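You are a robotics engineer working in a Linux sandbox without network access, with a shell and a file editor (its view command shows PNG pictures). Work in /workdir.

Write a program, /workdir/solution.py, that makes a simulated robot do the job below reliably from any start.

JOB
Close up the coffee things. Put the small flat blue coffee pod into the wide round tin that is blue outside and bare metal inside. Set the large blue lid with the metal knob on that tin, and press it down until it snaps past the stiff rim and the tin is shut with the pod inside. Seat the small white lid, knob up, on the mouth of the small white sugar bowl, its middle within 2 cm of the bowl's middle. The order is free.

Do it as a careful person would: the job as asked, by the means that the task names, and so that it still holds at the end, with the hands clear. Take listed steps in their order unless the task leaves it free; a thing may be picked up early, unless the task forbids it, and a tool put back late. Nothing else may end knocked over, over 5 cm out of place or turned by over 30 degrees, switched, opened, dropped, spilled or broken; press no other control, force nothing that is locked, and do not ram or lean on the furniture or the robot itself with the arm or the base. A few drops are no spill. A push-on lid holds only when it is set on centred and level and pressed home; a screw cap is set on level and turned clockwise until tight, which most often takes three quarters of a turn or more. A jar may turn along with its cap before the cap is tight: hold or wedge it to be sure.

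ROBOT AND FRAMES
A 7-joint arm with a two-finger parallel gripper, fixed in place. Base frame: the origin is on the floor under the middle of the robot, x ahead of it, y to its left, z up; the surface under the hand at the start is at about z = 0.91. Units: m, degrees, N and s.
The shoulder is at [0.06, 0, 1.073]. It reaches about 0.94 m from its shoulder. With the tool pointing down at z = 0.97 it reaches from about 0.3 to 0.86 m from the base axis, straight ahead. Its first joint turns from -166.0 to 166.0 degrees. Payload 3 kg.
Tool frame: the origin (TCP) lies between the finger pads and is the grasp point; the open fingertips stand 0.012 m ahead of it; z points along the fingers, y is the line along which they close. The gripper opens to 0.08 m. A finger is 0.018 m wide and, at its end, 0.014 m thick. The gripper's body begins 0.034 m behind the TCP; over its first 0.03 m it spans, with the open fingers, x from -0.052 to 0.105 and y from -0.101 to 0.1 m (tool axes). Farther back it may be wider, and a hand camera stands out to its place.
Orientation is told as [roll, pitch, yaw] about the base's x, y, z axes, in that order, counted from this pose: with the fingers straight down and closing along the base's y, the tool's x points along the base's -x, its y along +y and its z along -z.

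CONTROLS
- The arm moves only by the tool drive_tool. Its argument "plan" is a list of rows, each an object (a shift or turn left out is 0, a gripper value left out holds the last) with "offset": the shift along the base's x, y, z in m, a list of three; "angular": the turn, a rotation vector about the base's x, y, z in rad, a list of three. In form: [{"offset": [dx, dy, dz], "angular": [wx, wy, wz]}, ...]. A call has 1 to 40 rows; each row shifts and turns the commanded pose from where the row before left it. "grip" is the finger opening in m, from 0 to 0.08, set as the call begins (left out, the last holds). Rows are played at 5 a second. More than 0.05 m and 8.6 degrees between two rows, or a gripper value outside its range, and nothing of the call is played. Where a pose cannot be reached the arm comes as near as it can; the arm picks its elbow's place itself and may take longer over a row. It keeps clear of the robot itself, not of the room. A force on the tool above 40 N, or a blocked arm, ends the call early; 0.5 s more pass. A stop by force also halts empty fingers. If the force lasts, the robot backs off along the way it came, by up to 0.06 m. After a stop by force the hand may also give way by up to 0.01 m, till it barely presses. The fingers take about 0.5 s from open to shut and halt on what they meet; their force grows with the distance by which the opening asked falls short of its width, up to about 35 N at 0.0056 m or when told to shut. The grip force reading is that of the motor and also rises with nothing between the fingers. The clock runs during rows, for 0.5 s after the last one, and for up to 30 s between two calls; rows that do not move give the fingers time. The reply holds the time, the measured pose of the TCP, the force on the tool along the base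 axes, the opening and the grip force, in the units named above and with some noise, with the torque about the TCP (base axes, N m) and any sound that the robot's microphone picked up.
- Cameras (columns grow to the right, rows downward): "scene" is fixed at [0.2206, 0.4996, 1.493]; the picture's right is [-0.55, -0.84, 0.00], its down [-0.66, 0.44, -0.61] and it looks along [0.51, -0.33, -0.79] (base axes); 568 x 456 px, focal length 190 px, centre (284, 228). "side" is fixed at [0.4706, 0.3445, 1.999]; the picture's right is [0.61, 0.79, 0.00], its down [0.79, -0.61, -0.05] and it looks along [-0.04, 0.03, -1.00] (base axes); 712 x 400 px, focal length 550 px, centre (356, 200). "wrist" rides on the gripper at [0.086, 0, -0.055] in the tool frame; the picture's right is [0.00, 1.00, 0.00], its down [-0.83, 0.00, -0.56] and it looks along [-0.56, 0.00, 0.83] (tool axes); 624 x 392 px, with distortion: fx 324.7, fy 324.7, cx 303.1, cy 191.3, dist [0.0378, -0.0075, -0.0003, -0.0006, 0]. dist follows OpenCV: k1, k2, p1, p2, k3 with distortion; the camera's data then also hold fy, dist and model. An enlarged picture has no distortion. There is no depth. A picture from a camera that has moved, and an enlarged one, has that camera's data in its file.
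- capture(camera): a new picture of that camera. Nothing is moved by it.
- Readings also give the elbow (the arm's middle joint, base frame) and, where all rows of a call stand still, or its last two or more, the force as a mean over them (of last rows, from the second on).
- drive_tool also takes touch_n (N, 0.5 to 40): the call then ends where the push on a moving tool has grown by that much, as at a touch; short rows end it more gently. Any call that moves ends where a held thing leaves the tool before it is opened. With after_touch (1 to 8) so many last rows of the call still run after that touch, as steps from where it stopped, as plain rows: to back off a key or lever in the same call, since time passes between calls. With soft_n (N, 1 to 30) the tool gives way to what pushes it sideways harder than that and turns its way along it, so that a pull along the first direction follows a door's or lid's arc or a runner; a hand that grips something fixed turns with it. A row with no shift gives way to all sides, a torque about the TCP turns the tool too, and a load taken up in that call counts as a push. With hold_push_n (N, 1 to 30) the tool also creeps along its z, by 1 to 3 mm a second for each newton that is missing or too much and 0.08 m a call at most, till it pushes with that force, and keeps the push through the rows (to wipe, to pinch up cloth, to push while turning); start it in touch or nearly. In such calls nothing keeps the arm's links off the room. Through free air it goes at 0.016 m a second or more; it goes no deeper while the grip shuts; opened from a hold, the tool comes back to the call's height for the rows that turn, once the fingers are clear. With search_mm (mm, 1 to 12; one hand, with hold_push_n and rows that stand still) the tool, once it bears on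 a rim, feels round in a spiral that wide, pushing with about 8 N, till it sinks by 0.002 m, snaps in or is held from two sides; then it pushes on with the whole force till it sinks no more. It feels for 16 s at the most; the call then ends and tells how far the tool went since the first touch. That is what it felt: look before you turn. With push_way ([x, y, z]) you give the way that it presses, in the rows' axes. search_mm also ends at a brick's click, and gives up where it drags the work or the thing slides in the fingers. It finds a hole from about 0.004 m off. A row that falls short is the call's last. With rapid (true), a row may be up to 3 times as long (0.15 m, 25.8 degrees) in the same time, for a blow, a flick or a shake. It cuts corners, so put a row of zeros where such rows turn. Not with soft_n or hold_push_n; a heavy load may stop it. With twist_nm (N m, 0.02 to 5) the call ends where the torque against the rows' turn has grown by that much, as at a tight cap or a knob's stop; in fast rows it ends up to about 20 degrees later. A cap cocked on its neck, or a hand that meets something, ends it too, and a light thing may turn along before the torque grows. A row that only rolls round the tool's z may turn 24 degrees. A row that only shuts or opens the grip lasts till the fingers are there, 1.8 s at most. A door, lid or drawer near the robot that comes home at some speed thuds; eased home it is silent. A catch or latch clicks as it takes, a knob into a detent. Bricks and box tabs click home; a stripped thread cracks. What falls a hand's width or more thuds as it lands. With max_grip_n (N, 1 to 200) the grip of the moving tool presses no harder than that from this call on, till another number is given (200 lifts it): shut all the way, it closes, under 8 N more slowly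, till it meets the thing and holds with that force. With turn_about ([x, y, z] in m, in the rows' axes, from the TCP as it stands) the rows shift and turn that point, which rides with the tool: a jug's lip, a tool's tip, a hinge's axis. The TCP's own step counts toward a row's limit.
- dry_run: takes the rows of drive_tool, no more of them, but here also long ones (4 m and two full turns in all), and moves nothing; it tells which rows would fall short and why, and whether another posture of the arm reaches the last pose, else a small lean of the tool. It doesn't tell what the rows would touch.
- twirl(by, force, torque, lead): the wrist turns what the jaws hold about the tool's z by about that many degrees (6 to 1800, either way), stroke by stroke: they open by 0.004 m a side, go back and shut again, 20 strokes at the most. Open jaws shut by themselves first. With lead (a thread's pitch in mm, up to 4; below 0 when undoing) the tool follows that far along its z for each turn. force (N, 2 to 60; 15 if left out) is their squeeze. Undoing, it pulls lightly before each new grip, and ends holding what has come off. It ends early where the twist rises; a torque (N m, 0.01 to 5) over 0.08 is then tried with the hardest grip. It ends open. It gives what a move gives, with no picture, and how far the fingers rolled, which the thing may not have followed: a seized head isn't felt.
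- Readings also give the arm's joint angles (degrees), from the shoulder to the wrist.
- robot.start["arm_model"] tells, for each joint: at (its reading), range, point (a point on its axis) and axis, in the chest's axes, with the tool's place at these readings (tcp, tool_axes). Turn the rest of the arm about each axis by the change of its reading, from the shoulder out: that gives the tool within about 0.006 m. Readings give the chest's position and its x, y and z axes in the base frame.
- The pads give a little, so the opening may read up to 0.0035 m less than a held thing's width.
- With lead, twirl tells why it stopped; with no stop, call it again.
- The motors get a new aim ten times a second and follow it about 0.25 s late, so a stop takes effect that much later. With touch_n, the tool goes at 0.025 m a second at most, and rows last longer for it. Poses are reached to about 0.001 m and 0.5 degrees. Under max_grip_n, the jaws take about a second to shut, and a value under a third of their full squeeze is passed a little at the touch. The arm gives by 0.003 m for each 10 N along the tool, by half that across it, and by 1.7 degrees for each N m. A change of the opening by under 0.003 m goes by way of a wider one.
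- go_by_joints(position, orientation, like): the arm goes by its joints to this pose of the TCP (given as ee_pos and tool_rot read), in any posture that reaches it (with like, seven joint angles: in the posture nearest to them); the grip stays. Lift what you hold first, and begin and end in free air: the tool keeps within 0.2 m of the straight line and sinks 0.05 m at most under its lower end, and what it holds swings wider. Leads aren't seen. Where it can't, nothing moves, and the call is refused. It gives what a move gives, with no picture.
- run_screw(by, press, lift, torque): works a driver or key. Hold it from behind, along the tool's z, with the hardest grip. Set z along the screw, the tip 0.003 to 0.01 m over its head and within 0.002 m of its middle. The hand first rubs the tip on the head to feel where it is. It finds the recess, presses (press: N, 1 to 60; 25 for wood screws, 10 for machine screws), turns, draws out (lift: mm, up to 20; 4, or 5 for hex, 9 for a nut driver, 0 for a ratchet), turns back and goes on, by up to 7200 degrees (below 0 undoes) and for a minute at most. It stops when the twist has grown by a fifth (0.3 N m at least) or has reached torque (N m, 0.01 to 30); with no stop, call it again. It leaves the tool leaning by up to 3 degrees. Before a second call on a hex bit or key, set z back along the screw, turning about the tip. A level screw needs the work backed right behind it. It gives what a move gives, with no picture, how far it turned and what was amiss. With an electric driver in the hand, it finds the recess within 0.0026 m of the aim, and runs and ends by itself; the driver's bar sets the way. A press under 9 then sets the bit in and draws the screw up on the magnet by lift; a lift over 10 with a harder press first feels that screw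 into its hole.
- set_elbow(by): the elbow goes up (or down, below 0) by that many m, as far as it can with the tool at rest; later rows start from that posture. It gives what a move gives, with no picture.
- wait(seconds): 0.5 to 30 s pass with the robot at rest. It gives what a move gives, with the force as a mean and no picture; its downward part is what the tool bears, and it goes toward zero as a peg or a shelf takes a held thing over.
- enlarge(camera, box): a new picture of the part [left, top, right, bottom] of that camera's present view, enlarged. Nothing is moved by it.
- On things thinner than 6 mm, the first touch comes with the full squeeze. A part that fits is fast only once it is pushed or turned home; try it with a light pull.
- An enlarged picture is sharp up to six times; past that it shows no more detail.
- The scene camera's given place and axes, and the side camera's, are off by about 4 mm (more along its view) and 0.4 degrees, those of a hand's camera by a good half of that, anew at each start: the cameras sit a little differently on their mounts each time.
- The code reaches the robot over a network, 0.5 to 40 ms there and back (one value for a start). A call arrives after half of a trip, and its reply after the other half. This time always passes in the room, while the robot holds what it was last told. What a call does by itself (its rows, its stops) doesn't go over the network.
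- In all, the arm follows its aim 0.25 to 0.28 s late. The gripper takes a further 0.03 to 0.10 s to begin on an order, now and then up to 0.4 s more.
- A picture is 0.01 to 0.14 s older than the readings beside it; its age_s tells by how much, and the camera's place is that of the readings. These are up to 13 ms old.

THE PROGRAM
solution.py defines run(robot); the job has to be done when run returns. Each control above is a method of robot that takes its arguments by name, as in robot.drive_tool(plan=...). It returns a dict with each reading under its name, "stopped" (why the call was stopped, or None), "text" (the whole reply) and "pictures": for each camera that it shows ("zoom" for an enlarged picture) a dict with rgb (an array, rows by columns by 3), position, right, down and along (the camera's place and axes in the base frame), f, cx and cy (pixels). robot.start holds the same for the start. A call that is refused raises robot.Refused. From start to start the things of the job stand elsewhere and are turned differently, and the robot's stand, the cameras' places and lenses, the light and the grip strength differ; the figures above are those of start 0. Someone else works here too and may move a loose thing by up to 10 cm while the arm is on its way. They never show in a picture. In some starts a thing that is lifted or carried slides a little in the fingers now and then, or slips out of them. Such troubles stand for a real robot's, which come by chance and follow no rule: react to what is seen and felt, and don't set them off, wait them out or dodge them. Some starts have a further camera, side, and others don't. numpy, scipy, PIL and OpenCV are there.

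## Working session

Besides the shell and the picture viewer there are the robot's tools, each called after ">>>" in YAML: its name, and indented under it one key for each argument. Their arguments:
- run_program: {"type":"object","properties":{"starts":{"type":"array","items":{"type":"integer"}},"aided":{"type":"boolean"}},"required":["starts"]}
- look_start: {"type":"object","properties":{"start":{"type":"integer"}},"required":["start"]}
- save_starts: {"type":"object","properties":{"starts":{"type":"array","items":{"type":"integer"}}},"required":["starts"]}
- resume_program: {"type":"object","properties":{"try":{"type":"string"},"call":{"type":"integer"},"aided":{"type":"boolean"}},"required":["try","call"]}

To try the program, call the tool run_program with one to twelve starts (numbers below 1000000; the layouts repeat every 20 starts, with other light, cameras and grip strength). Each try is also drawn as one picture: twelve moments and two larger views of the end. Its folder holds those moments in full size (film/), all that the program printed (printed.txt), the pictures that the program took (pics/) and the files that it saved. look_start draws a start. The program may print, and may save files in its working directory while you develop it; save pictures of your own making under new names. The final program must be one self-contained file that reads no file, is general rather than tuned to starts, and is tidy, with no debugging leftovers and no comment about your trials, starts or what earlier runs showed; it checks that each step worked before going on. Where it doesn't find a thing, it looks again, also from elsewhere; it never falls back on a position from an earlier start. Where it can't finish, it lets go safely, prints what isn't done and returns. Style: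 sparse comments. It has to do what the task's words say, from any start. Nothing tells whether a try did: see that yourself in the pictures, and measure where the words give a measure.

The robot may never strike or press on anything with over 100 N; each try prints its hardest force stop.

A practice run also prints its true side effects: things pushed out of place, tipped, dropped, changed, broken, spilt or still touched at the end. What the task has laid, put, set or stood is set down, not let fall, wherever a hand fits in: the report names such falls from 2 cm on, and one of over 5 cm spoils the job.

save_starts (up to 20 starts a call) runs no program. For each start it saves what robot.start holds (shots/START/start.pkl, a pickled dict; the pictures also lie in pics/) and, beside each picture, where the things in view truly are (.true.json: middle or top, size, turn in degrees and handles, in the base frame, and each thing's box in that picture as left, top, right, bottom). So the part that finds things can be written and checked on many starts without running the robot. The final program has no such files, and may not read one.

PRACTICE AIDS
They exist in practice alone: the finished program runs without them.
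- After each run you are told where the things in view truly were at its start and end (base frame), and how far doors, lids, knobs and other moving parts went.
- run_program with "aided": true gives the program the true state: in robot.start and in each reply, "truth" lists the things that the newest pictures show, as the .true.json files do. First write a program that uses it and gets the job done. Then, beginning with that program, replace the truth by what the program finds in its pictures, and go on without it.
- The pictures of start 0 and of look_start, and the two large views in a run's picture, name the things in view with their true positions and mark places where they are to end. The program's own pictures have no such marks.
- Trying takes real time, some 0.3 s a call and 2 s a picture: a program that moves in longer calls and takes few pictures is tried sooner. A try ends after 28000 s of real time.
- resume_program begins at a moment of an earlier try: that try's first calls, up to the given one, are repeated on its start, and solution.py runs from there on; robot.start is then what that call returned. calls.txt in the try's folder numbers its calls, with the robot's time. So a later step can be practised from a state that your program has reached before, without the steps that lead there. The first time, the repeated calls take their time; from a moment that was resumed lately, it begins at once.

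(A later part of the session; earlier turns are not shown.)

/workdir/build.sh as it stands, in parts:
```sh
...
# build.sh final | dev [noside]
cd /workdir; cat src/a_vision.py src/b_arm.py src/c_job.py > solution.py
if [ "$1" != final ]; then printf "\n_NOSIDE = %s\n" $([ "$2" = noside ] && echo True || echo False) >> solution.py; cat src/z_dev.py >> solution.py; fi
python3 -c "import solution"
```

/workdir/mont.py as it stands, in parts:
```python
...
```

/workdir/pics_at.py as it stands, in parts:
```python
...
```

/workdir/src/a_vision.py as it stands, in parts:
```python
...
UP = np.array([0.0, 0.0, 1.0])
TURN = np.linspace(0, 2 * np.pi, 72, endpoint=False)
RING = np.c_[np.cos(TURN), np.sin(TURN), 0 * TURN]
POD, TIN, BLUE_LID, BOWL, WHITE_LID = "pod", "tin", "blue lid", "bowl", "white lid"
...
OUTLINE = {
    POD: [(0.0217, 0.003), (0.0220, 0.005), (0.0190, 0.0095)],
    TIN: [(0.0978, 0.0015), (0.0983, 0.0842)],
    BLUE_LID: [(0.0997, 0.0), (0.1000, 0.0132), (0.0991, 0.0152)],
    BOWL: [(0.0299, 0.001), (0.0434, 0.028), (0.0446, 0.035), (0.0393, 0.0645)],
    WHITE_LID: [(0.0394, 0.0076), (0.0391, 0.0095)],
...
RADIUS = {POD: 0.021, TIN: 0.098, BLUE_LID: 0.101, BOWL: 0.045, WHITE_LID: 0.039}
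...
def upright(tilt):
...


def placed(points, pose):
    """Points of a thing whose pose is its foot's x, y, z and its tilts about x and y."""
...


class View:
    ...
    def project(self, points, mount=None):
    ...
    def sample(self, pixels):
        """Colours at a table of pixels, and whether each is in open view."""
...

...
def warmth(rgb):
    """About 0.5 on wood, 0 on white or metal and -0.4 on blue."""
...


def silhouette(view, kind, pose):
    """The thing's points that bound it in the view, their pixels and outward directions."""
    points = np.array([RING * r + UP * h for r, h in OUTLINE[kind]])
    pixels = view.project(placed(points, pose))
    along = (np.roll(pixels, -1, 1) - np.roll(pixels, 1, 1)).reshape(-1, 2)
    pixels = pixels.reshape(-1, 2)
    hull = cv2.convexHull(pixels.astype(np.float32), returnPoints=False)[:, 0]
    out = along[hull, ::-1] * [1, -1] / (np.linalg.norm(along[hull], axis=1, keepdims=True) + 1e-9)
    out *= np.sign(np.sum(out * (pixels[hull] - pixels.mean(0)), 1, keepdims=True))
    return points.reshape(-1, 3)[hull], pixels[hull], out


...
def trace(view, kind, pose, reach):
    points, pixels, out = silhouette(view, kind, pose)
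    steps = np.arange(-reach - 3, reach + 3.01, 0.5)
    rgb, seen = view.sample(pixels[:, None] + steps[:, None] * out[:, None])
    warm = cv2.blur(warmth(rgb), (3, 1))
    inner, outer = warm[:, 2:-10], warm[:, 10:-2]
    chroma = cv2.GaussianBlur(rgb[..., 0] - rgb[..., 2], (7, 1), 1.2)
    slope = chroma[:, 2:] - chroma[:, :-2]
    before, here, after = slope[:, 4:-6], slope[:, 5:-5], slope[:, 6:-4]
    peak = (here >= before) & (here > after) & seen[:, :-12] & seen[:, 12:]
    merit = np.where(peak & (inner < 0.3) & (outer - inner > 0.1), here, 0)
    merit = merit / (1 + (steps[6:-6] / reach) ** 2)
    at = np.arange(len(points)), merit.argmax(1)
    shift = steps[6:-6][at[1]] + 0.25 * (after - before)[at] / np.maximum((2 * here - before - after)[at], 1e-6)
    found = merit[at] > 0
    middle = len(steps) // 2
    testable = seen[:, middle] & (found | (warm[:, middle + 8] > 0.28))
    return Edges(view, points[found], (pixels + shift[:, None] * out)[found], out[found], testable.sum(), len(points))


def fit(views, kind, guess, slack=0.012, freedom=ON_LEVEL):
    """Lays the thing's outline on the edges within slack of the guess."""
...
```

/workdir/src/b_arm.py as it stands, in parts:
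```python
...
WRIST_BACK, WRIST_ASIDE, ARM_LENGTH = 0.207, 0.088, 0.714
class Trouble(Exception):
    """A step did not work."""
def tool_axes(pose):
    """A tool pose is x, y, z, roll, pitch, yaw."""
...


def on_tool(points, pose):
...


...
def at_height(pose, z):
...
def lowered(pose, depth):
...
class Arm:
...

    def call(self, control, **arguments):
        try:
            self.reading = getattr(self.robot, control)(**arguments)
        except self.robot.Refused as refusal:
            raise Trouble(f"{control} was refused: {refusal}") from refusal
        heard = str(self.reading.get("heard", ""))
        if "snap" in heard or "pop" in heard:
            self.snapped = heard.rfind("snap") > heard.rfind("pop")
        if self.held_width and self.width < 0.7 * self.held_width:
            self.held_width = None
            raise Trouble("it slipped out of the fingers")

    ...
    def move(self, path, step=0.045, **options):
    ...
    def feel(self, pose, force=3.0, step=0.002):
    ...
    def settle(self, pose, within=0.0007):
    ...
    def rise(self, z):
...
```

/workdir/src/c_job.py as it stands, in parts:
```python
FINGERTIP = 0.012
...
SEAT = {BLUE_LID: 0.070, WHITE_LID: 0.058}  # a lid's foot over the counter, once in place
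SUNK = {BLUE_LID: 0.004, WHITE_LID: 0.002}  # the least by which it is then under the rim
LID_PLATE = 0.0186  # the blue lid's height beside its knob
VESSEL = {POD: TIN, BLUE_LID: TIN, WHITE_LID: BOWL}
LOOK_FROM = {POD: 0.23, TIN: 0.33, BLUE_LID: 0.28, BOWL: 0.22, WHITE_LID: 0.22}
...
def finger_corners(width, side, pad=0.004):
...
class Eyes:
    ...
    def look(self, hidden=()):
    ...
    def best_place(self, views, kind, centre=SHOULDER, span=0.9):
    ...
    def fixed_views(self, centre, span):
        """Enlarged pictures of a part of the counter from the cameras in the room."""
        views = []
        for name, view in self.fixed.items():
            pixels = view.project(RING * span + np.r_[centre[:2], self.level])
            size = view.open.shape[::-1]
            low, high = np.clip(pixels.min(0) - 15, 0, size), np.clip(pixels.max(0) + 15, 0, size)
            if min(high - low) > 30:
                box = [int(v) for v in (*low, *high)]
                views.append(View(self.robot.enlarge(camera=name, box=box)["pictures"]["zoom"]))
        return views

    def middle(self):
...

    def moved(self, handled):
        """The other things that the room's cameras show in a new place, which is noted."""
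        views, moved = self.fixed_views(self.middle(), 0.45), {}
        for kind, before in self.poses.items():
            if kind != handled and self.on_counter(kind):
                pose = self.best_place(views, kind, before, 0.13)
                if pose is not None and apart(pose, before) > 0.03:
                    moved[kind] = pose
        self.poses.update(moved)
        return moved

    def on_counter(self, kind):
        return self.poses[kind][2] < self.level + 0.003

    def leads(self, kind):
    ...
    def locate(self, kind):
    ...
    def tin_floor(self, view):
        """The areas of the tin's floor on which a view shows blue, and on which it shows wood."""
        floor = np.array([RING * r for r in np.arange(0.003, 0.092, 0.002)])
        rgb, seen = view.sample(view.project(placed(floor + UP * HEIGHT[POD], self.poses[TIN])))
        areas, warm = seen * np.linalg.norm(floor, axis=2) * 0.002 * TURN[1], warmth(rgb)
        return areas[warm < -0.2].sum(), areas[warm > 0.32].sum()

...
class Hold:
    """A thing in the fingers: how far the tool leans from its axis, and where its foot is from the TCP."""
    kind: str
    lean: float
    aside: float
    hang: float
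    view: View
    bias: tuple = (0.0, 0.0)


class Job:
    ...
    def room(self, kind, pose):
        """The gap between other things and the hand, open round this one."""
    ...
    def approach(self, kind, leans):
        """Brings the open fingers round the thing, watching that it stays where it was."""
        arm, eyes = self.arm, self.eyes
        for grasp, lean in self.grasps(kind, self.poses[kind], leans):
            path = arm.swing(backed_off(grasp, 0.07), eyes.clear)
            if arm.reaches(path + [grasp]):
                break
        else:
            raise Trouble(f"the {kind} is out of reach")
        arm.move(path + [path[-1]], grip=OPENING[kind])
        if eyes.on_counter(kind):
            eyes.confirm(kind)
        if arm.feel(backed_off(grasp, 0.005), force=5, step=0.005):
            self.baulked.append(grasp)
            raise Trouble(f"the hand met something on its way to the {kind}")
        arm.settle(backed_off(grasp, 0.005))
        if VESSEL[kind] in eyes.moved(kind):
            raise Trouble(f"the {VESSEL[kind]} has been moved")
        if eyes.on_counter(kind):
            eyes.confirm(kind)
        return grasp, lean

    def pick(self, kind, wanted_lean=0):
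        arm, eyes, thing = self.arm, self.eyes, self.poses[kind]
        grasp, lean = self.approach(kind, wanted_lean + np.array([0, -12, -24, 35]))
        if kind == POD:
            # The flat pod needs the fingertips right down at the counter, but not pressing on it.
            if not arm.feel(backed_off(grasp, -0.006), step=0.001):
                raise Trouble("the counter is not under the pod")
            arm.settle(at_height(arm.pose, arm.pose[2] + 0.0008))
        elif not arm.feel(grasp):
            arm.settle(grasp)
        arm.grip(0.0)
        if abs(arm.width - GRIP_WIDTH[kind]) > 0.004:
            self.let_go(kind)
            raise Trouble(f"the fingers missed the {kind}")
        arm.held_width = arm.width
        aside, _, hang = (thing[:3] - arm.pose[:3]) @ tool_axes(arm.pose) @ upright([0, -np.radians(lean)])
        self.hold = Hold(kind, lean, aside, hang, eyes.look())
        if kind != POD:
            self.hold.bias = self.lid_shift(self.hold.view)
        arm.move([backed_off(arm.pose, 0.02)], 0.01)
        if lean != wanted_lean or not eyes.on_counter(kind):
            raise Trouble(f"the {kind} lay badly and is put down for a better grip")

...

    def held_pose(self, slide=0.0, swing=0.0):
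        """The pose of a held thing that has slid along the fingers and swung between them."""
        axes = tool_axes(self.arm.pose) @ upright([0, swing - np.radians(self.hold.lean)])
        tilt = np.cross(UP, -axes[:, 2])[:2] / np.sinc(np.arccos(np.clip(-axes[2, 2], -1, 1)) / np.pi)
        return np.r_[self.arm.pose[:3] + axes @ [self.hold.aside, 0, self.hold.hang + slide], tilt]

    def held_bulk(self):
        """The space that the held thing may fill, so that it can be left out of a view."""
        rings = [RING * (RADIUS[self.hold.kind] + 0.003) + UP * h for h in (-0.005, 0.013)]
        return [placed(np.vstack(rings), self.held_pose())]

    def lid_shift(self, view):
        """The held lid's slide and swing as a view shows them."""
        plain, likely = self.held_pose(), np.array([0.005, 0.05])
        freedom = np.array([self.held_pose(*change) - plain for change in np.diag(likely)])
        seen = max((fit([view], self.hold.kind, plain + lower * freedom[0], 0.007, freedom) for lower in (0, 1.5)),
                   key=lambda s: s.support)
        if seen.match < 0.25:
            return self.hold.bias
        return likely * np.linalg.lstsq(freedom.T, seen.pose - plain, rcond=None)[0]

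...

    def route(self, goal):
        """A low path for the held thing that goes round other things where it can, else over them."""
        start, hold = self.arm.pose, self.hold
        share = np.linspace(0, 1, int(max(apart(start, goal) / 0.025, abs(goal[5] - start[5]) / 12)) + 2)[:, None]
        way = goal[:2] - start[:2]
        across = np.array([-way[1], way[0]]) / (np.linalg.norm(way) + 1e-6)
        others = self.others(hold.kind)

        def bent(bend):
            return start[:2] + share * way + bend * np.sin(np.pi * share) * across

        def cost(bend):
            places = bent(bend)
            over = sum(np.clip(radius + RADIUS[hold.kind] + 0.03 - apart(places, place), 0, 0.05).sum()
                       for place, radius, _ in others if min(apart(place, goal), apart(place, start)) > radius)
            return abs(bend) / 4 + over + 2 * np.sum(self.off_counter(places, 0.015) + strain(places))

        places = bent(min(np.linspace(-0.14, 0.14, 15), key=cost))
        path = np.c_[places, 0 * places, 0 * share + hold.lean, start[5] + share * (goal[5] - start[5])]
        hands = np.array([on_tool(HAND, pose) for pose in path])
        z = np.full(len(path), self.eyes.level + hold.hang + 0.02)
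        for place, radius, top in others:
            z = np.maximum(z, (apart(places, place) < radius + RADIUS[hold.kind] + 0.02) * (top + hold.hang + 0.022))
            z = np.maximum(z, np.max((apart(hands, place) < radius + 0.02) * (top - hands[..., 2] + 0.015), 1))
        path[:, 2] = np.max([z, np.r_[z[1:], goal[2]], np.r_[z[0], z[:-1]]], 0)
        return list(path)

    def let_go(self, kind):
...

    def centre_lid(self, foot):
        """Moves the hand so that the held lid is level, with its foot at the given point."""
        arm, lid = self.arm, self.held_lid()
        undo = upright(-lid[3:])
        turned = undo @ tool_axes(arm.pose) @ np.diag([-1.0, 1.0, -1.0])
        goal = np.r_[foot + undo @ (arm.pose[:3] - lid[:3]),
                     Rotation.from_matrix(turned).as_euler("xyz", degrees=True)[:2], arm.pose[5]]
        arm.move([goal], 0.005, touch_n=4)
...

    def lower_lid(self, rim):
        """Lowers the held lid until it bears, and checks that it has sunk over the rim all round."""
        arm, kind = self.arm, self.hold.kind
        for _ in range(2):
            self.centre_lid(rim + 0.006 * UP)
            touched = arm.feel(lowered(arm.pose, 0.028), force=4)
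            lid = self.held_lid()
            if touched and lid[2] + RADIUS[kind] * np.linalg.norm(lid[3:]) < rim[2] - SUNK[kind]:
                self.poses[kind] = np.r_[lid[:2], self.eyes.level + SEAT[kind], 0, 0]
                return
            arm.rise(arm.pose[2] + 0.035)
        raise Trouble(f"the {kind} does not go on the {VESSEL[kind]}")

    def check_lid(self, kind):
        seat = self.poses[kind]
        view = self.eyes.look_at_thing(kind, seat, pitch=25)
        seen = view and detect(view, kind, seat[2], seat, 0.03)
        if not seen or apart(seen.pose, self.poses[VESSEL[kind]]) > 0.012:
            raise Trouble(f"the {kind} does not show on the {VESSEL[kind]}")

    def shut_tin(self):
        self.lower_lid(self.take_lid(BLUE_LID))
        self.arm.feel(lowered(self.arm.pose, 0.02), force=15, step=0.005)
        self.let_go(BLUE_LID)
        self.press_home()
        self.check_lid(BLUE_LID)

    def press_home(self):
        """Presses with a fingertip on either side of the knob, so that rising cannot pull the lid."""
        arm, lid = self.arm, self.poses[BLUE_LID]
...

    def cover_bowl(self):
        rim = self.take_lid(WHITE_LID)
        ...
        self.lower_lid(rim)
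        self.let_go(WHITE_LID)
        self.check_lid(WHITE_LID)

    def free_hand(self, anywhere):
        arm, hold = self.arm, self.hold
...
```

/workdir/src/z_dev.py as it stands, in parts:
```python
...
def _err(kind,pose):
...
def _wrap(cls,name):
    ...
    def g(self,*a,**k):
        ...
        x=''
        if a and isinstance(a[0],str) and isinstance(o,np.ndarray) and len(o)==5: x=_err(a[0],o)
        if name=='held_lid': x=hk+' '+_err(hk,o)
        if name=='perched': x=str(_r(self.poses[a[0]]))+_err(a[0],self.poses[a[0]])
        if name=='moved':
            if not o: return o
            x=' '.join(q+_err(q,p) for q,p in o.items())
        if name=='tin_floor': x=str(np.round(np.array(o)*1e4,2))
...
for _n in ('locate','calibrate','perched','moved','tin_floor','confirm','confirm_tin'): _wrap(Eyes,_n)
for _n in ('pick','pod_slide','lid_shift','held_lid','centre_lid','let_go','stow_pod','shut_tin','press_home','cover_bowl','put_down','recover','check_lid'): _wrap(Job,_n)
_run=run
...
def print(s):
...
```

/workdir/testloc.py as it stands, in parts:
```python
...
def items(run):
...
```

>>> run_program:
  starts: [17,18,19,20,21,22,23,24,25,26,27,28]
  aided: true

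```text
start 17: the program ran to its end; ended at 142 s after 149 calls; force stops 0; side effects: none; picture: runs/016_start17/film.png
truly, at the start (base frame, m): decaf pod middle [0.118, 0.459, 0.915], turned -71.0 degrees; biscuit tin middle [0.419, 0.652, 0.952], turned 69.0 degrees; sugar bowl lid middle [0.353, 0.224, 0.928], turned -148.0 degrees; sugar bowl middle [0.301, 0.383, 0.942], turned 44.0 degrees
truly, at the end (base frame, m): decaf pod middle [0.382, 0.681, 0.919], turned -111.0 degrees; biscuit tin middle [0.419, 0.653, 0.952], turned 69.0 degrees; sugar bowl lid middle [0.301, 0.382, 0.986], turned -139.0 degrees; sugar bowl middle [0.301, 0.383, 0.942], turned 44.0 degrees; lid middle [0.419, 0.653, 0.998], turned -110.0 degrees
truly, parts that move: tap spout turns from 0 (shut) to 60 (open) degrees: 0 at the start, 0 to 0 on the way, 0 at the end; tap lever turns from 0 (shut) to 40 (open) degrees: -0 at the start, -0 to -0 on the way, -0 at the end
Setback: the white lid is not where it should be

start 18: the program ran to its end; ended at 195 s after 234 calls; force stops 0; side effects: none; picture: runs/016_start18/film.png
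truly, at the start (base frame, m): decaf pod middle [0.231, 0.531, 0.915], turned -50.0 degrees; biscuit tin middle [0.392, 0.621, 0.952], turned -160.0 degrees; sugar bowl lid middle [0.477, 0.271, 0.928], turned -43.0 degrees; sugar bowl middle [0.386, 0.168, 0.942], turned 158.0 degrees
truly, at the end (base frame, m): decaf pod middle [0.351, 0.65, 0.919], turned -70.0 degrees; biscuit tin middle [0.392, 0.622, 0.952], turned -160.0 degrees; sugar bowl lid middle [0.477, 0.271, 0.928], turned -43.0 degrees; sugar bowl middle [0.386, 0.168, 0.942], turned 158.0 degrees; sponge middle [0.778, 0.226, 0.926]; lid middle [0.392, 0.622, 0.999], turned -113.0 degrees
truly, parts that move: tap spout turns from 0 (shut) to 60 (open) degrees: 0 at the start, 0 to 0 on the way, 0 at the end; spray bottle trigger turns from 0 (shut) to 20 (open) degrees: -0 at the start, -0 to -0 on the way, -0 at the end; tap lever turns from 0 (shut) to 40 (open) degrees: -0 at the start, -0 to -0 on the way, -0 at the end
Setback: the bowl has been moved
Setback: the bowl has been moved
Setback: the bowl has been moved
Setback: the bowl has been moved
Setback: the bowl has been moved
Setback: the bowl has been moved
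Setback: the bowl has been moved
NOT done: lid on the sugar bowl

start 19: the program ran to its end; ended at 160 s after 173 calls; force stops 0; side effects: none; picture: runs/016_start19/film.png
truly, at the start (base frame, m): decaf pod middle [0.119, 0.536, 0.915], turned -168.0 degrees; biscuit tin middle [0.324, 0.624, 0.952], turned 17.0 degrees; sugar bowl lid middle [0.472, 0.293, 0.928], turned -53.0 degrees; sugar bowl middle [0.18, 0.444, 0.942], turned -72.0 degrees
truly, at the end (base frame, m): decaf pod middle [0.284, 0.65, 0.919], turned -115.0 degrees; biscuit tin middle [0.323, 0.623, 0.952], turned 17.0 degrees; sugar bowl lid middle [0.18, 0.444, 0.986], turned -20.0 degrees; sugar bowl middle [0.18, 0.444, 0.942], turned -71.0 degrees; lid middle [0.323, 0.623, 0.997], turned -114.0 degrees
truly, parts that move: tap spout turns from 0 (shut) to 60 (open) degrees: 0 at the start, 0 to 0 on the way, 0 at the end; tap lever turns from 0 (shut) to 40 (open) degrees: -0 at the start, -0 to -0 on the way, -0 at the end
Setback: the pod lay badly and is put down for a better grip
Setback: the white lid is not where it should be

start 20: the program ran to its end; ended at 121 s after 121 calls; force stops 0; side effects: none; picture: runs/016_start20/film.png
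truly, at the start (base frame, m): decaf pod middle [0.338, 0.314, 0.915], turned 38.0 degrees; biscuit tin middle [0.416, 0.594, 0.952], turned 74.0 degrees; sugar bowl lid middle [0.479, 0.3, 0.928], turned -130.0 degrees; sugar bowl middle [0.378, 0.2, 0.942], turned 160.0 degrees
truly, at the end (base frame, m): decaf pod middle [0.378, 0.625, 0.919], turned 109.0 degrees; biscuit tin middle [0.415, 0.594, 0.952], turned 74.0 degrees; sugar bowl lid middle [0.378, 0.2, 0.986], turned -135.0 degrees; sugar bowl middle [0.378, 0.2, 0.942], turned 160.0 degrees; lid middle [0.415, 0.594, 0.997], turned -113.0 degrees; sponge middle [0.778, 0.226, 0.926]
truly, parts that move: tap lever turns from 0 (shut) to 40 (open) degrees: -0 at the start, -0 to -0 on the way, -0 at the end

start 21: the program ran to its end; ended at 145 s after 160 calls; force stops 0; side effects: none; picture: runs/016_start21/film.png
truly, at the start (base frame, m): decaf pod middle [0.255, 0.347, 0.915], turned 109.0 degrees; biscuit tin middle [0.461, 0.535, 0.952], turned -149.0 degrees; sugar bowl lid middle [0.452, 0.094, 0.928], turned 31.0 degrees; sugar bowl middle [0.375, 0.228, 0.942], turned 13.0 degrees; tap spout middle [0.218, 0.945, 1.182], turned to 0.0 degrees (shut 0.0, open 60.0)
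truly, at the end (base frame, m): decaf pod middle [0.428, 0.568, 0.919], turned 55.0 degrees; biscuit tin middle [0.461, 0.535, 0.952], turned -149.0 degrees; sugar bowl lid middle [0.374, 0.228, 0.99], turned 50.0 degrees; sugar bowl middle [0.375, 0.228, 0.942], turned 12.0 degrees; lid middle [0.461, 0.535, 0.998], turned -111.0 degrees; sponge middle [0.813, 0.191, 0.926]
truly, parts that move: tap spout turns from 0 (shut) to 60 (open) degrees: 0 at the start, 0 to 0 on the way, 0 at the end; tap lever turns from 0 (shut) to 40 (open) degrees: -0 at the start, -0 to -0 on the way, -0 at the end
Setback: the pod has slid in the fingers

start 22: the program ran to its end; ended at 119 s after 126 calls; force stops 0; side effects: none; picture: runs/016_start22/film.png
truly, at the start (base frame, m): decaf pod middle [0.278, 0.269, 0.915], turned 10.0 degrees; biscuit tin middle [0.329, 0.608, 0.952], turned -42.0 degrees; sugar bowl lid middle [0.488, 0.165, 0.928], turned 107.0 degrees; sugar bowl middle [0.308, 0.373, 0.942], turned -141.0 degrees
truly, at the end (base frame, m): decaf pod middle [0.29, 0.631, 0.919], turned 16.0 degrees; biscuit tin middle [0.329, 0.608, 0.952], turned -42.0 degrees; sugar bowl lid middle [0.308, 0.372, 0.986], turned 134.0 degrees; sugar bowl middle [0.308, 0.373, 0.942], turned -141.0 degrees; lid middle [0.329, 0.608, 0.999], turned -103.0 degrees
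truly, parts that move: tap spout turns from 0 (shut) to 60 (open) degrees: 0 at the start, 0 to 0 on the way, 0 at the end; sink unit cupboard door turns from 0 (shut) to 94 (open) degrees: 0 at the start, 0 to 0 on the way, 0 at the end; tap lever turns from 0 (shut) to 40 (open) degrees: -0 at the start, -0 to -0 on the way, -0 at the end

start 23: the program ran to its end; ended at 136 s after 143 calls; force stops 0; side effects: none; picture: runs/016_start23/film.png
truly, at the start (base frame, m): decaf pod middle [0.375, 0.706, 0.915], turned 136.0 degrees; biscuit tin middle [0.45, 0.561, 0.952], turned -130.0 degrees; sugar bowl lid middle [0.467, 0.148, 0.928], turned 98.0 degrees; sugar bowl middle [0.506, 0.332, 0.942], turned 162.0 degrees
truly, at the end (base frame, m): decaf pod middle [0.412, 0.596, 0.919], turned -171.0 degrees; biscuit tin middle [0.45, 0.562, 0.952], turned -130.0 degrees; sugar bowl lid middle [0.506, 0.332, 0.986], turned 112.0 degrees; sugar bowl middle [0.506, 0.332, 0.942], turned 162.0 degrees; lid middle [0.45, 0.562, 0.997], turned -117.0 degrees; sponge middle [0.778, 0.226, 0.926]
truly, parts that move: spray bottle trigger turns from 0 (shut) to 20 (open) degrees: -0 at the start, -0 to -0 on the way, -0 at the end; tap lever turns from 0 (shut) to 40 (open) degrees: -0 at the start, -0 to -0 on the way, -0 at the end
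Setback: the pod is not where it should be

start 24: the program ran to its end; ended at 173 s after 179 calls; force stops 0; side effects: none; picture: runs/016_start24/film.png
truly, at the start (base frame, m): decaf pod middle [0.192, 0.328, 0.915], turned 46.0 degrees; biscuit tin middle [0.332, 0.577, 0.952], turned 131.0 degrees; sugar bowl lid middle [0.514, 0.162, 0.928], turned -65.0 degrees; sugar bowl middle [0.356, 0.331, 0.942], turned -18.0 degrees
truly, at the end (base frame, m): decaf pod middle [0.292, 0.605, 0.919], turned 35.0 degrees; biscuit tin middle [0.333, 0.578, 0.952], turned 131.0 degrees; sugar bowl lid middle [0.357, 0.331, 0.986], turned -8.0 degrees; sugar bowl middle [0.356, 0.331, 0.942], turned -17.0 degrees; lid middle [0.333, 0.578, 0.997], turned -106.0 degrees
truly, parts that move: tap spout turns from 0 (shut) to 60 (open) degrees: 0 at the start, 0 to 0 on the way, 0 at the end; tap lever turns from 0 (shut) to 40 (open) degrees: -0 at the start, -0 to -0 on the way, -0 at the end
Setback: the white lid does not go on the bowl

start 25: the program ran to its end; ended at 202 s after 225 calls; force stops 0; side effects: none; picture: runs/016_start25/film.png
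truly, at the start (base frame, m): decaf pod middle [0.493, 0.274, 0.915], turned -127.0 degrees; biscuit tin middle [0.76, 0.195, 0.952], turned 86.0 degrees; sugar bowl lid middle [0.586, -0.125, 0.928], turned 1.0 degrees; sugar bowl middle [0.558, 0.158, 0.942], turned 118.0 degrees
truly, at the end (base frame, m): decaf pod middle [0.753, 0.241, 0.919], turned -106.0 degrees; biscuit tin middle [0.762, 0.196, 0.952], turned 86.0 degrees; sugar bowl lid middle [0.557, 0.157, 0.986], turned 30.0 degrees; sugar bowl middle [0.558, 0.158, 0.942], turned 118.0 degrees; lid middle [0.762, 0.196, 0.997], turned -165.0 degrees
truly, parts that move: spray bottle trigger turns from 0 (shut) to 20 (open) degrees: -0 at the start, -0 to -0 on the way, -0 at the end; tap spout turns from 0 (shut) to 60 (open) degrees: 0 at the start, 0 to 0 on the way, 0 at the end; tap lever turns from 0 (shut) to 40 (open) degrees: -0 at the start, -0 to -0 on the way, -0 at the end
Setback: the pod is not where it should be
Setback: the pod has slid in the fingers
Setback: it slipped out of the fingers
Setback: it slipped out of the fingers

start 26: the program ran to its end; ended at 129 s after 130 calls; force stops 0; side effects: none; picture: runs/016_start26/film.png
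truly, at the start (base frame, m): decaf pod middle [0.215, 0.392, 0.915], turned -26.0 degrees; biscuit tin middle [0.414, 0.644, 0.952], turned -32.0 degrees; sugar bowl lid middle [0.467, 0.185, 0.928], turned -34.0 degrees; sugar bowl middle [0.339, 0.286, 0.942], turned -43.0 degrees
truly, at the end (base frame, m): decaf pod middle [0.375, 0.671, 0.919], turned -81.0 degrees; biscuit tin middle [0.414, 0.644, 0.952], turned -33.0 degrees; sugar bowl lid middle [0.339, 0.286, 0.986], turned -16.0 degrees; sugar bowl middle [0.339, 0.286, 0.942], turned -43.0 degrees; lid middle [0.414, 0.644, 0.998], turned -114.0 degrees
truly, parts that move: tap spout turns from 0 (shut) to 60 (open) degrees: 0 at the start, 0 to 0 on the way, 0 at the end; tap lever turns from 0 (shut) to 40 (open) degrees: -0 at the start, -0 to -0 on the way, -0 at the end

start 27: the program ran to its end; ended at 129 s after 144 calls; force stops 0; side effects: none; picture: runs/016_start27/film.png
truly, at the start (base frame, m): decaf pod middle [0.19, 0.421, 0.915], turned 109.0 degrees; biscuit tin middle [0.344, 0.551, 0.952], turned 47.0 degrees; sugar bowl lid middle [0.561, 0.144, 0.928], turned 153.0 degrees; sugar bowl middle [0.326, 0.299, 0.942], turned 63.0 degrees; lid middle [0.669, 0.358, 0.927], turned -135.0 degrees
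truly, at the end (base frame, m): decaf pod middle [0.303, 0.582, 0.919], turned 82.0 degrees; biscuit tin middle [0.344, 0.552, 0.952], turned 47.0 degrees; sugar bowl lid middle [0.327, 0.299, 0.986], turned 167.0 degrees; sugar bowl middle [0.326, 0.299, 0.942], turned 64.0 degrees; lid middle [0.344, 0.552, 0.999], turned -105.0 degrees
truly, parts that move: tap spout turns from 0 (shut) to 60 (open) degrees: 0 at the start, 0 to 0 on the way, 0 at the end; tap lever turns from 0 (shut) to 40 (open) degrees: -0 at the start, -0 to -0 on the way, -0 at the end
Setback: the white lid is not where it should be

start 28: the program ran to its end; ended at 136 s after 152 calls; force stops 0; side effects: none; picture: runs/016_start28/film.png
truly, at the start (base frame, m): decaf pod middle [0.246, 0.392, 0.915], turned 134.0 degrees; biscuit tin middle [0.358, 0.602, 0.952], turned -71.0 degrees; sugar bowl lid middle [0.436, 0.198, 0.928], turned 37.0 degrees; sugar bowl middle [0.282, 0.288, 0.942], turned -1.0 degrees; lid middle [0.557, 0.317, 0.927], turned -135.0 degrees; sponge middle [0.778, 0.226, 0.926]
truly, at the end (base frame, m): decaf pod middle [0.319, 0.63, 0.919], turned -156.0 degrees; biscuit tin middle [0.358, 0.603, 0.952], turned -71.0 degrees; sugar bowl lid middle [0.283, 0.288, 0.986], turned 66.0 degrees; sugar bowl middle [0.282, 0.288, 0.942], turned -1.0 degrees; lid middle [0.358, 0.603, 0.998], turned -106.0 degrees
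truly, parts that move: tap spout turns from 0 (shut) to 60 (open) degrees: 0 at the start, 0 to 0 on the way, 0 at the end; tap lever turns from 0 (shut) to 40 (open) degrees: -0 at the start, -0 to -0 on the way, -0 at the end
Setback: it slipped out of the fingers
```

```bash
cd /workdir && grep -h "moved\[" runs/01[3-6]*/log.txt | cut -c1-130 | uniq -f2 | head -8; for s in 21 24; do echo == $s; sed -n "/shut_tin/,\$p" runs/016_start$s/log.txt | grep -E "^\*|stopped" | grep -vE "confirm|pick" | cut -c1-135 | head -22; done
```

```text
* t100.1 moved['white lid'] -> . bowlerr[83.1,106.9,0.8] tilt 0.0/0
* t115.2 moved['white lid'] -> . bowlerr[83.1,107.1,0.8] tilt 0.0/0
* t130.7 moved['white lid'] -> . bowlerr[83.3,106.9,0.8] tilt 0.0/0
* t146.1 moved['white lid'] -> . bowlerr[83.1,107.0,0.8] tilt 0.0/0
* t161.6 moved['white lid'] -> . bowlerr[83.0,106.9,0.8] tilt 0.0/0
* t176.9 moved['white lid'] -> . bowlerr[83.2,107.0,0.8] tilt 0.0/0
* t194.0 moved['white lid'] -> . bowlerr[83.4,107.1,0.8] tilt 0.0/0
== 21
* t114.2 shut_tin[] -> None 
* t116.5 locate['bowl'] -> [0.3747,0.2283,0.9099,0.0,0.0] err[-0.3,0.3,0.4] tilt 0.0/0
* t118.2 locate['white lid'] -> [0.4515,0.0944,0.9099,0.0,0.0] err[-0.5,0.4,-0.1] tilt 0.0/0
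* t126.9 lid_shift[] -> [-0.0005,0.0099] 
* t130.8 lid_shift[] -> [0.0019,-0.0456] 
* t130.8 held_lid[] -> [0.3772,0.2296,0.9947,0.0028,-0.0467] white lid err[0.3,-0.5,-2.4] tilt 2.7/1
* t132.6 centre_lid[] -> None [([0.374,0.228,1.001],3),([0.375,0.228,0.942],0)]
  148 drive n15 {'touch_n': 4} t134.7 [0.3735,0.2278,1.0068] [0.0,2.9,1.5] F0.8 g0.0185 J[36,-22,0,151,2,53,33] {'stopped in row 8': "t
* t134.7 lid_shift[] -> [-0.0007,0.0031] 
* t134.7 held_lid[] -> [0.372,0.2278,0.9736,-0.0011,0.0438] white lid err[-0.2,-0.2,0.5] tilt 2.5/4
* t135.6 lid_shift[] -> [-0.0002,-0.0258] 
* t135.6 held_lid[] -> [0.3736,0.228,1.0078,0.0014,0.015] white lid err[-0.1,0.0,-0.2] tilt 0.9/4
* t138.8 centre_lid[] -> None [([0.374,0.229,1.0],4),([0.375,0.228,0.942],0)]
  155 drive n15 {'touch_n': 4} t140.7 [0.3742,0.2285,1.0064] [0.0,2.2,1.5] F0.7 g0.0185 J[35,-22,0,152,2,52,33] {'stopped in row 7': "t
* t140.7 lid_shift[] -> [0.0017,-0.0271] 
* t140.7 held_lid[] -> [0.3741,0.2285,0.9707,-0.0,0.0015] white lid err[0.2,0.5,-2.3] tilt 0.1/4
* t142.0 let_go['white lid'] -> None [([0.374,0.228,0.99],6),([0.375,0.228,0.942],0)]
* t144.7 check_lid['white lid'] -> None [([0.374,0.228,0.99],6),([0.375,0.228,0.942],0)]
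* t144.7 cover_bowl[] -> None 
* cpu 2.7
== 24
* t97.4 shut_tin[] -> None 
* t99.9 locate['bowl'] -> [0.3572,0.3312,0.9099,0.0,0.0] err[1.2,0.2,0.4] tilt 0.0/0
* t102.7 locate['white lid'] -> [0.5151,0.1625,0.9099,0.0,0.0] err[1.1,0.5,-0.1] tilt 0.0/0
* t114.5 lid_shift[] -> [0.0004,0.0034] 
* t119.1 lid_shift[] -> [-0.0016,-0.0684] 
* t119.1 held_lid[] -> [0.3601,0.3316,0.9996,0.0512,-0.0505] white lid err[1.2,1.7,2.6] tilt 4.1/0
* t121.3 centre_lid[] -> None [([0.355,0.329,0.997],4),([0.356,0.331,0.942],0)]
  123 drive n15 {'touch_n': 4} t123.0 [0.3567,0.3319,1.0061] [-0.2,4.0,42.5] F0.1 g0.0188 J[37,-11,11,140,3,55,4] {'stopped in row 6': 
* t123.0 lid_shift[] -> [-0.0027,-0.0504] 
* t123.0 held_lid[] -> [0.356,0.3311,0.9761,-0.0134,0.0094] white lid err[1.2,1.4,3.1] tilt 0.9/6
* t124.0 lid_shift[] -> [-0.0017,-0.0563] 
* t124.0 held_lid[] -> [0.3555,0.3306,1.0096,-0.0094,0.0051] white lid err[1.6,1.8,1.6] tilt 0.6/6
* t128.8 centre_lid[] -> None [([0.356,0.33,0.997],6),([0.356,0.331,0.942],0)]
  132 drive n15 {'touch_n': 4} t130.6 [0.3583,0.3319,1.0047] [0.0,3.6,42.5] F0.3 g0.0188 J[36,-11,12,140,3,54,3] {'stopped in row 6': "
* t130.6 lid_shift[] -> [0.0014,0.0099] 
* t130.6 held_lid[] -> [0.3561,0.3299,0.9707,-0.0469,0.0511] white lid err[1.1,0.8,-1.4] tilt 4.0/5
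* t131.6 cover_bowl[] TROUBLE the white lid does not go on the bowl
  139 drive n32 {'touch_n': 3.0} t140.5 [0.4475,0.4047,0.9434] [-0.3,-0.1,72.2] F-0.6 g0.0188 J[36,12,10,124,-3,44,-24] {'stopped in ro
* t141.8 let_go['white lid'] -> None [([0.447,0.403,0.928],0),([0.356,0.331,0.942],0)]
* t141.8 put_down[] -> None 
* t143.2 recover[] -> None 
* t145.1 perched['white lid'] -> False [0.4473,0.4059,0.9099,0.0,0.0]err[0.3,2.9,-0.1] tilt 0.0/0
```

```bash
cd /workdir && for s in 25 28; do echo == $s; grep -B3 -A12 "TROUBLE it slipped" runs/016_start$s/log.txt | grep -E "^\*|stopped|heard" | cut -c1-250; done
```

```text
== 25
* t117.4 pick['blue lid'] -> None 
  122 drive n13  t119.5 [0.7731,0.0559,1.0481] [0.3,-0.2,-25.9] F-0.2 g0.0 J[7,32,-4,77,2,71,29] {'stopped in row 8': 'the held thing left the tool; the commanded pose is now the measured one'}
* t119.5 shut_tin[] TROUBLE it slipped out of the fingers
* t119.5 recover[] -> None 
* t121.5 perched['blue lid'] -> False [0.7731,0.0559,0.91,0.0,0.0]err[-4.9,88.9,0.0] tilt 0.0/0
* t123.1 locate['tin'] -> [0.7604,0.195,0.91,0.0,0.0] err[0.4,-0.0,0.5] tilt 0.0/0
* t126.0 locate['blue lid'] -> [0.7785,-0.033,0.91,0.0,0.0] err[0.5,0.0,0.0] tilt 0.0/0
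* t169.5 pick['white lid'] -> None 
  185 drive n16  t171.8 [0.5732,0.0155,0.9662] [-0.3,-0.1,1.6] F1.6 g0.0 J[3,2,-1,133,0,45,0] {'stopped in row 9': 'the held thing left the tool; the commanded pose is now the measured one'}
* t171.8 cover_bowl[] TROUBLE it slipped out of the fingers
* t172.9 recover[] -> None 
* t174.1 perched['white lid'] -> False [0.5732,0.0155,0.91,0.0,0.0]err[-8.8,90.5,0.0] tilt 0.0/0
* t175.7 locate['bowl'] -> [0.5586,0.1578,0.91,0.0,0.0] err[0.6,-0.2,0.5] tilt 0.0/0
== 28
* t104.8 pick['white lid'] -> None 
  112 drive n12  t107.4 [0.3221,0.2663,1.0299] [0.2,-0.1,40.5] F-0.7 g0.0 J[50,-28,-4,153,-2,55,7] {'stopped in row 11': 'the held thing left the tool; the commanded pose is now the measured one'}
* t107.4 cover_bowl[] TROUBLE it slipped out of the fingers
* t108.2 recover[] -> None 
* t109.5 perched['white lid'] -> False [0.3221,0.2663,0.9098,0.0,0.0]err[-55.9,35.3,-0.2] tilt 0.0/0
* t110.7 locate['bowl'] -> [0.2826,0.2874,0.9098,0.0,0.0] err[0.6,-0.6,0.3] tilt 0.0/0
```

```bash
cd /workdir && cat > /tmp/t.py <<'EOF'
import glob,re
for kind in ('white lid','blue lid'):
    out=[]
    for f in sorted(glob.glob('/workdir/runs/01[1-6]*/log.txt')):
        L=[l for l in open(f) if l.startswith('*')]
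        for i,l in enumerate(L):
            if f"pick['{kind}'] ->" in l:
                for j in range(i+1,min(i+5,len(L))):
                    if 'held_lid' in L[j]:
                        sl=float(re.search(r'-> \[([-\d.e]+)',L[j-1])[1])*1e3
                        out.append(f"{sl:.0f}mm "+L[j].split('tilt')[1].strip()); break
    print(kind,' | '.join(out))
EOF
python3 /tmp/t.py; A=$(python3 pics_at.py runs/016_start18 100.1 100.3 100.5| grep zoom); echo $A; python3 mont.py /tmp/m.png 2 0.8 $A
```

```text
white lid 0mm 0.8/0 | 0mm 1.8/0 | 1mm 0.3/1 | 0mm 0.7/0 | -0mm 1.8/0 | 2mm 0.5/0 | -0mm 0.2/0 | 2mm 0.1/0 | -1mm 2.1/1 | 2mm 1.2/0 | -0mm 1.9/0 | 0mm 4.3/1 | 2mm 1.2/1 | 2mm 2.6/0 | 2mm 0.7/0 | 0mm 0.9/0 | 0mm 2.6/0 | 1mm 1.0/0 | -0mm 0.1/0 | 0mm 0.7/0 | 0mm 0.4/0 | 0mm 0.1/1 | 0mm 2.6/1 | -1mm 2.3/1 | 2mm 2.7/1 | 0mm 1.5/0 | -4mm 1.1/0 | -2mm 4.1/0 | -2mm 2.1/0 | 2mm 1.8/0 | 1mm 1.4/0 | 1mm 0.7/0 | 1mm 0.5/0
blue lid 9mm 0.7/4 | 4mm 0.8/0 | -1mm 0.5/0 | 1mm 0.5/0 | 1mm 0.3/0 | 0mm 0.4/0 | 0mm 0.3/0 | 0mm 1.2/1 | -0mm 0.4/0 | 6mm 0.8/2 | 0mm 0.2/0 | 0mm 0.3/1 | 1mm 0.9/1 | 1mm 0.3/0 | 0mm 0.2/0 | -1mm 0.6/1 | -0mm 1.2/1 | 1mm 1.3/0 | -0mm 0.2/1 | -0mm 0.5/1 | -0mm 0.3/0 | 0mm 0.3/0 | 0mm 0.2/0 | 1mm 2.0/0 | -1mm 0.9/1 | -0mm 0.2/0 | -0mm 0.3/0 | 1mm 0.0/0 | 0mm 0.4/0 | 0mm 0.4/0 | 0mm 0.3/0 | 0mm 0.2/1
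runs/016_start18/pics/119_zoom.png runs/016_start18/pics/120_zoom.png
```

View /tmp/m.png

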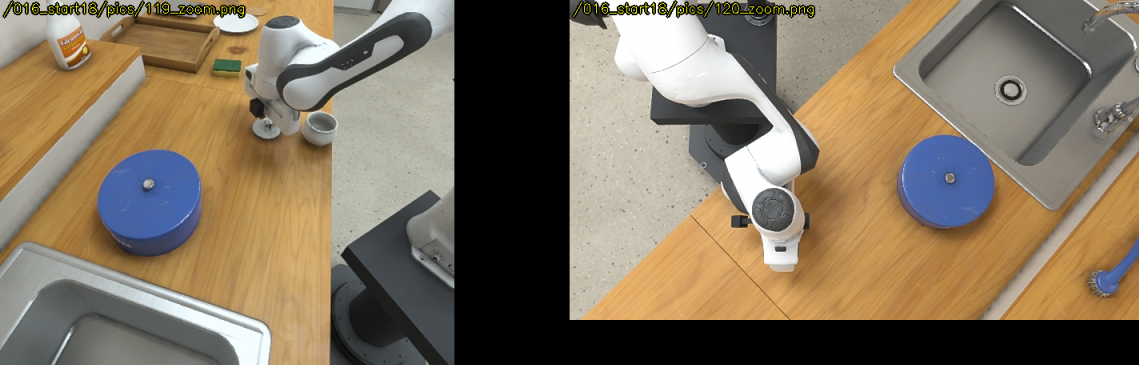

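```bash
cd /workdir && grep -E "lid_shift|held_lid|centre_lid" runs/011_start0/log.txt | head -6 | cut -c1-140; T=$(grep -E "lid_shift" runs/011_start0/log.txt | head -3 | sed 's/\* t\([0-9.]*\).*/\1/'); A=$(python3 pics_at.py runs/011_start0 $T); B=$(python3 pics_at.py runs/016_start21 126.9 134.7 140.7); echo $A $B; python3 mont.py /tmp/m.png 3 0.75 $A $B
```

```text
* t73.6 lid_shift['blue lid'] -> [-0.0001,0.0109] 
* t78.8 lid_shift['blue lid'] -> [0.0094,-0.0048] 
* t78.8 held_lid['blue lid'] -> [0.4165,0.594,1.0072,0.009,-0.0084] err[1.3,0.9,-7.8] tilt 0.7/4
* t82.0 centre_lid['blue lid'] -> None [([0.415,0.594,1.026],5),([0.416,0.594,0.952],0)]
* t85.7 lid_shift['blue lid'] -> [0.0025,-0.0156] 
* t85.7 held_lid['blue lid'] -> [0.4164,0.5947,0.9818,0.0049,-0.012] err[1.2,0.6,-1.2] tilt 0.7/1
runs/011_start0/pics/086_wrist.png runs/011_start0/pics/091_wrist.png runs/011_start0/pics/098_wrist.png runs/016_start21/pics/159_wrist.png runs/016_start21/pics/169_wrist.png runs/016_start21/pics/177_wrist.png
```

View /tmp/m.png

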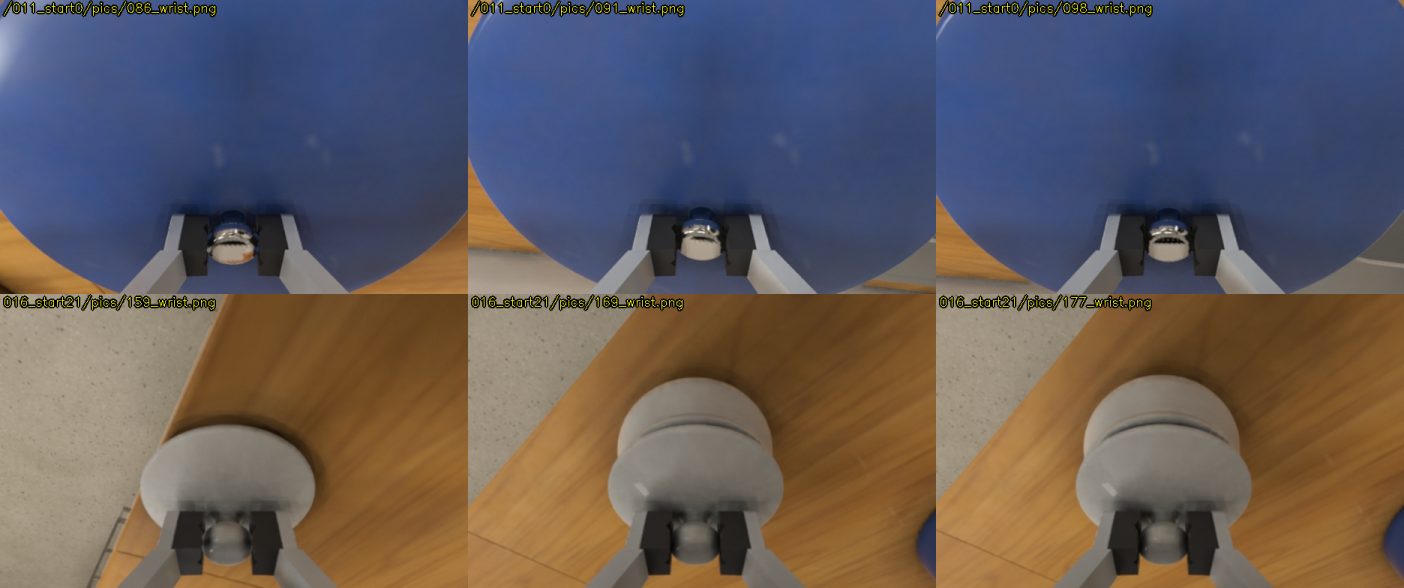

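```bash
cd /workdir && python3 - <<'EOF'
c=open('src/c_job.py').read()
def sub(a,b,new):
    global c
    i=c.index(a); j=c.index(b,i); c=c[:i]+new+c[j:]
def rep(a,b):
    global c
    assert c.count(a)==1,(a,c.count(a)); c=c.replace(a,b)
sub("    def moved(self, handled):","    def on_counter",'''    def moved(self, handled):
        """The other things in whose place the room's cameras show bare counter; new places are noted."""
        views, moved = self.fixed_views(self.middle(), 0.45), []
        for kind, pose in self.poses.items():
            top = np.array([RING * r + UP * OUTLINE[kind][-1][1] for r in np.linspace(0.005, RADIUS[kind] - 0.022, 5)])
            samples = [view.sample(view.project(placed(top, pose))) for view in views]
            if kind not in (handled, POD) and any(np.mean(is_wood(rgb) & seen) > 0.1 for rgb, seen in samples):
                moved.append(kind)
                place = self.best_place(views, kind, pose, 0.13)
                if place is not None:
                    self.poses[kind] = place
        return moved

''')
rep('''        """Enlarged pictures of a part of the counter from the cameras in the room."""
        views = []
''','''        """Enlarged pictures of a part of the counter from the cameras in the room."""
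        views, arm = [], self.arm.bulk()
''')
rep('''["pictures"]["zoom"]))''','''["pictures"]["zoom"], hidden=arm))''')
rep("areas[warm < -0.2].sum(), areas[warm > 0.32].sum()","areas[warmth(rgb) < -0.2].sum(), areas[is_wood(rgb)].sum()")
rep("        areas, warm = seen * np.linalg.norm(floor, axis=2) * 0.002 * TURN[1], warmth(rgb)\n","        areas = seen * np.linalg.norm(floor, axis=2) * 0.002 * TURN[1]\n")
rep('''        if VESSEL[kind] in eyes.moved(kind):
            raise Trouble(f"the {VESSEL[kind]} has been moved")
''','''        for other in eyes.moved(kind) if self.failures < 3 else ():
            arm.rise(eyes.clear)
            eyes.locate(other)
            raise Trouble(f"the {other} has been moved")
''')
rep("    bias: tuple = (0.0, 0.0)\n","    bias: float = 0.0\n")
rep("            self.hold.bias = self.lid_shift(self.hold.view)\n","            self.hold.bias = self.lid_slide(self.hold.view) or 0.0\n")
sub("    def held_pose(self","    def held_bulk",'''    def held_pose(self, slide=0.0):
        axes = tool_axes(self.arm.pose) @ upright([0, -np.radians(self.hold.lean)])
        tilt = np.cross(UP, -axes[:, 2])[:2] / np.sinc(np.arccos(np.clip(-axes[2, 2], -1, 1)) / np.pi)
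        return np.r_[self.arm.pose[:3] + axes @ [self.hold.aside, 0, self.hold.hang + slide], tilt]

''')
sub("    def lid_shift(self","    def route",'''    def lid_slide(self, view):
        """How far the held lid has slid down in the fingers, if the view shows it hanging straight."""
        freedom = (self.held_pose(0.005) - self.held_pose())[None]
        seen = max((fit([view], self.hold.kind, self.held_pose(slide), 0.005, freedom) for slide in (0, 0.005, 0.01)),
                   key=lambda s: s.match)
        return self.held_pose()[2] - seen.pose[2] - self.hold.bias if seen.match > 0.4 else None

''')
sub("    def centre_lid(self","    def check_lid",'''    def lower_lid(self, rim):
        """Lowers the held lid until it bears, and checks that it has sunk past the rim."""
        arm, hold = self.arm, self.hold
        for aside in hold.aside + np.array([0, 0.0015, -0.0015]):
            over = np.r_[rim, 0, 0, arm.pose[5]]
            slide = max(self.lid_slide(self.eyes.look()) or 0, 0)
            over = np.r_[on_tool(-np.array([aside, 0, hold.hang + slide + 0.009]), over), 0, hold.lean, over[5]]
            if not arm.feel(over, force=4, step=0.005):
                arm.settle(over, 0.0005)
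                touched = arm.feel(lowered(over, 0.03 + slide), force=4)
                slide = self.lid_slide(self.eyes.look())
                if touched and slide is not None and self.held_pose(slide)[2] < rim[2] - SUNK[hold.kind]:
                    self.poses[hold.kind] = np.r_[self.held_pose()[:2], self.eyes.level + SEAT[hold.kind], 0, 0]
                    return
            arm.rise(arm.pose[2] + 0.03)
        raise Trouble(f"the {hold.kind} does not go on the {VESSEL[hold.kind]}")

    def press(self, kind, force):
        """Presses a lid with a fingertip on either side of its knob and tells how proud it stands."""
        arm, plate = self.arm, self.poses[kind][2] + PLATE[kind]
        above = at_height(arm.pose, plate + FINGERTIP + 0.014)
        arm.move([above], 0.01)
        if not arm.feel(lowered(above, 0.02 + 0.0007 * force), force):
            raise Trouble(f"the {kind} is not under the fingers")
        tips = on_tool(np.vstack([finger_corners(arm.width, side, 0) for side in (-1, 1)]), arm.pose)
        arm.move([above], 0.01)
        return tips[:, 2].min() - plate

''')
sub("        self.press_home()\n","    def cover_bowl",'''        if not any(self.press(BLUE_LID, force) < 0.0045 and self.arm.snapped for force in (18, 30)):
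            raise Trouble("the blue lid has not snapped shut")
        self.check_lid(BLUE_LID)

''')
rep('''        self.let_go(WHITE_LID)
''','''        self.let_go(WHITE_LID)
        if self.press(WHITE_LID, 3) > 0.0125:
            raise Trouble("the white lid stands proud of its seat")
''')
rep("LID_PLATE = 0.0186  # the blue lid's height beside its knob\n","PLATE = {BLUE_LID: 0.0186, WHITE_LID: 0.014}  # its height beside the knob\n")
open('src/c_job.py','w').write(c)
c=open('src/a_vision.py').read()
rep('''def silhouette(''','''def is_wood(rgb):
    return warmth(rgb) > 0.3


def silhouette(''')
rep("(warm[:, middle + 8] > 0.28)","is_wood(rgb[:, middle + 8])")
open('src/a_vision.py','w').write(c)
c=open('src/b_arm.py').read()
rep('''    def call(self, control''','''    def bulk(self):
        """Corners of the spaces that the forearm and the wrist fill."""
        ball = 0.06 * np.vstack([np.roll(RING[::9], axis, 1) for axis in range(3)])
        joints = [np.array(self.reading["elbow"]), *on_tool(np.outer([-WRIST_BACK - 0.05, -0.1], UP), self.pose)]
        return [np.vstack([a + ball, b + ball]) for a, b in zip(joints, joints[1:])]

    def call(self, control''')
open('src/b_arm.py','w').write(c)
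c=open('src/z_dev.py').read()
rep("'lid_shift','held_lid','centre_lid',","'lid_slide','press','lower_lid',")
rep("        if name=='held_lid': x=hk+' '+_err(hk,o)\n","        if name=='lid_slide' and o is not None: x=hk+' '+_err(hk,self.held_pose(o))\n")
rep("for q,p in o.items())","for q in o for p in [self.poses[q]])")
open('src/z_dev.py','w').write(c)
EOF
./build.sh dev; python3 - <<'EOF'
import sys,glob; sys.path.insert(0,'/workdir')
from solution import *
from pics_at import *
import builtins; print=builtins.print
# how warm does the counter look, per camera
for cam in ('scene','side','wrist'):
    w=[]
    for f in glob.glob(f'/workdir/shots/*/pics/*{cam}.png')+glob.glob(f'/workdir/runs/016*/pics/000_{cam}.png'):
        x=warmth(cv2.GaussianBlur(np.array(Image.open(f).convert('RGB'),np.float32),(0,0),.7)); x=x[x>0.25]
        if len(x)>5000: w.append(np.percentile(x,[15,50]))
    print(cam,len(w),np.min(w,0).round(2),np.max(w,0).round(2))
EOF
```

```text
scene 52 [0.31 0.37] [0.43 0.49]
side 52 [0.31 0.36] [0.46 0.5 ]
wrist 52 [0.32 0.39] [0.47 0.51]
```

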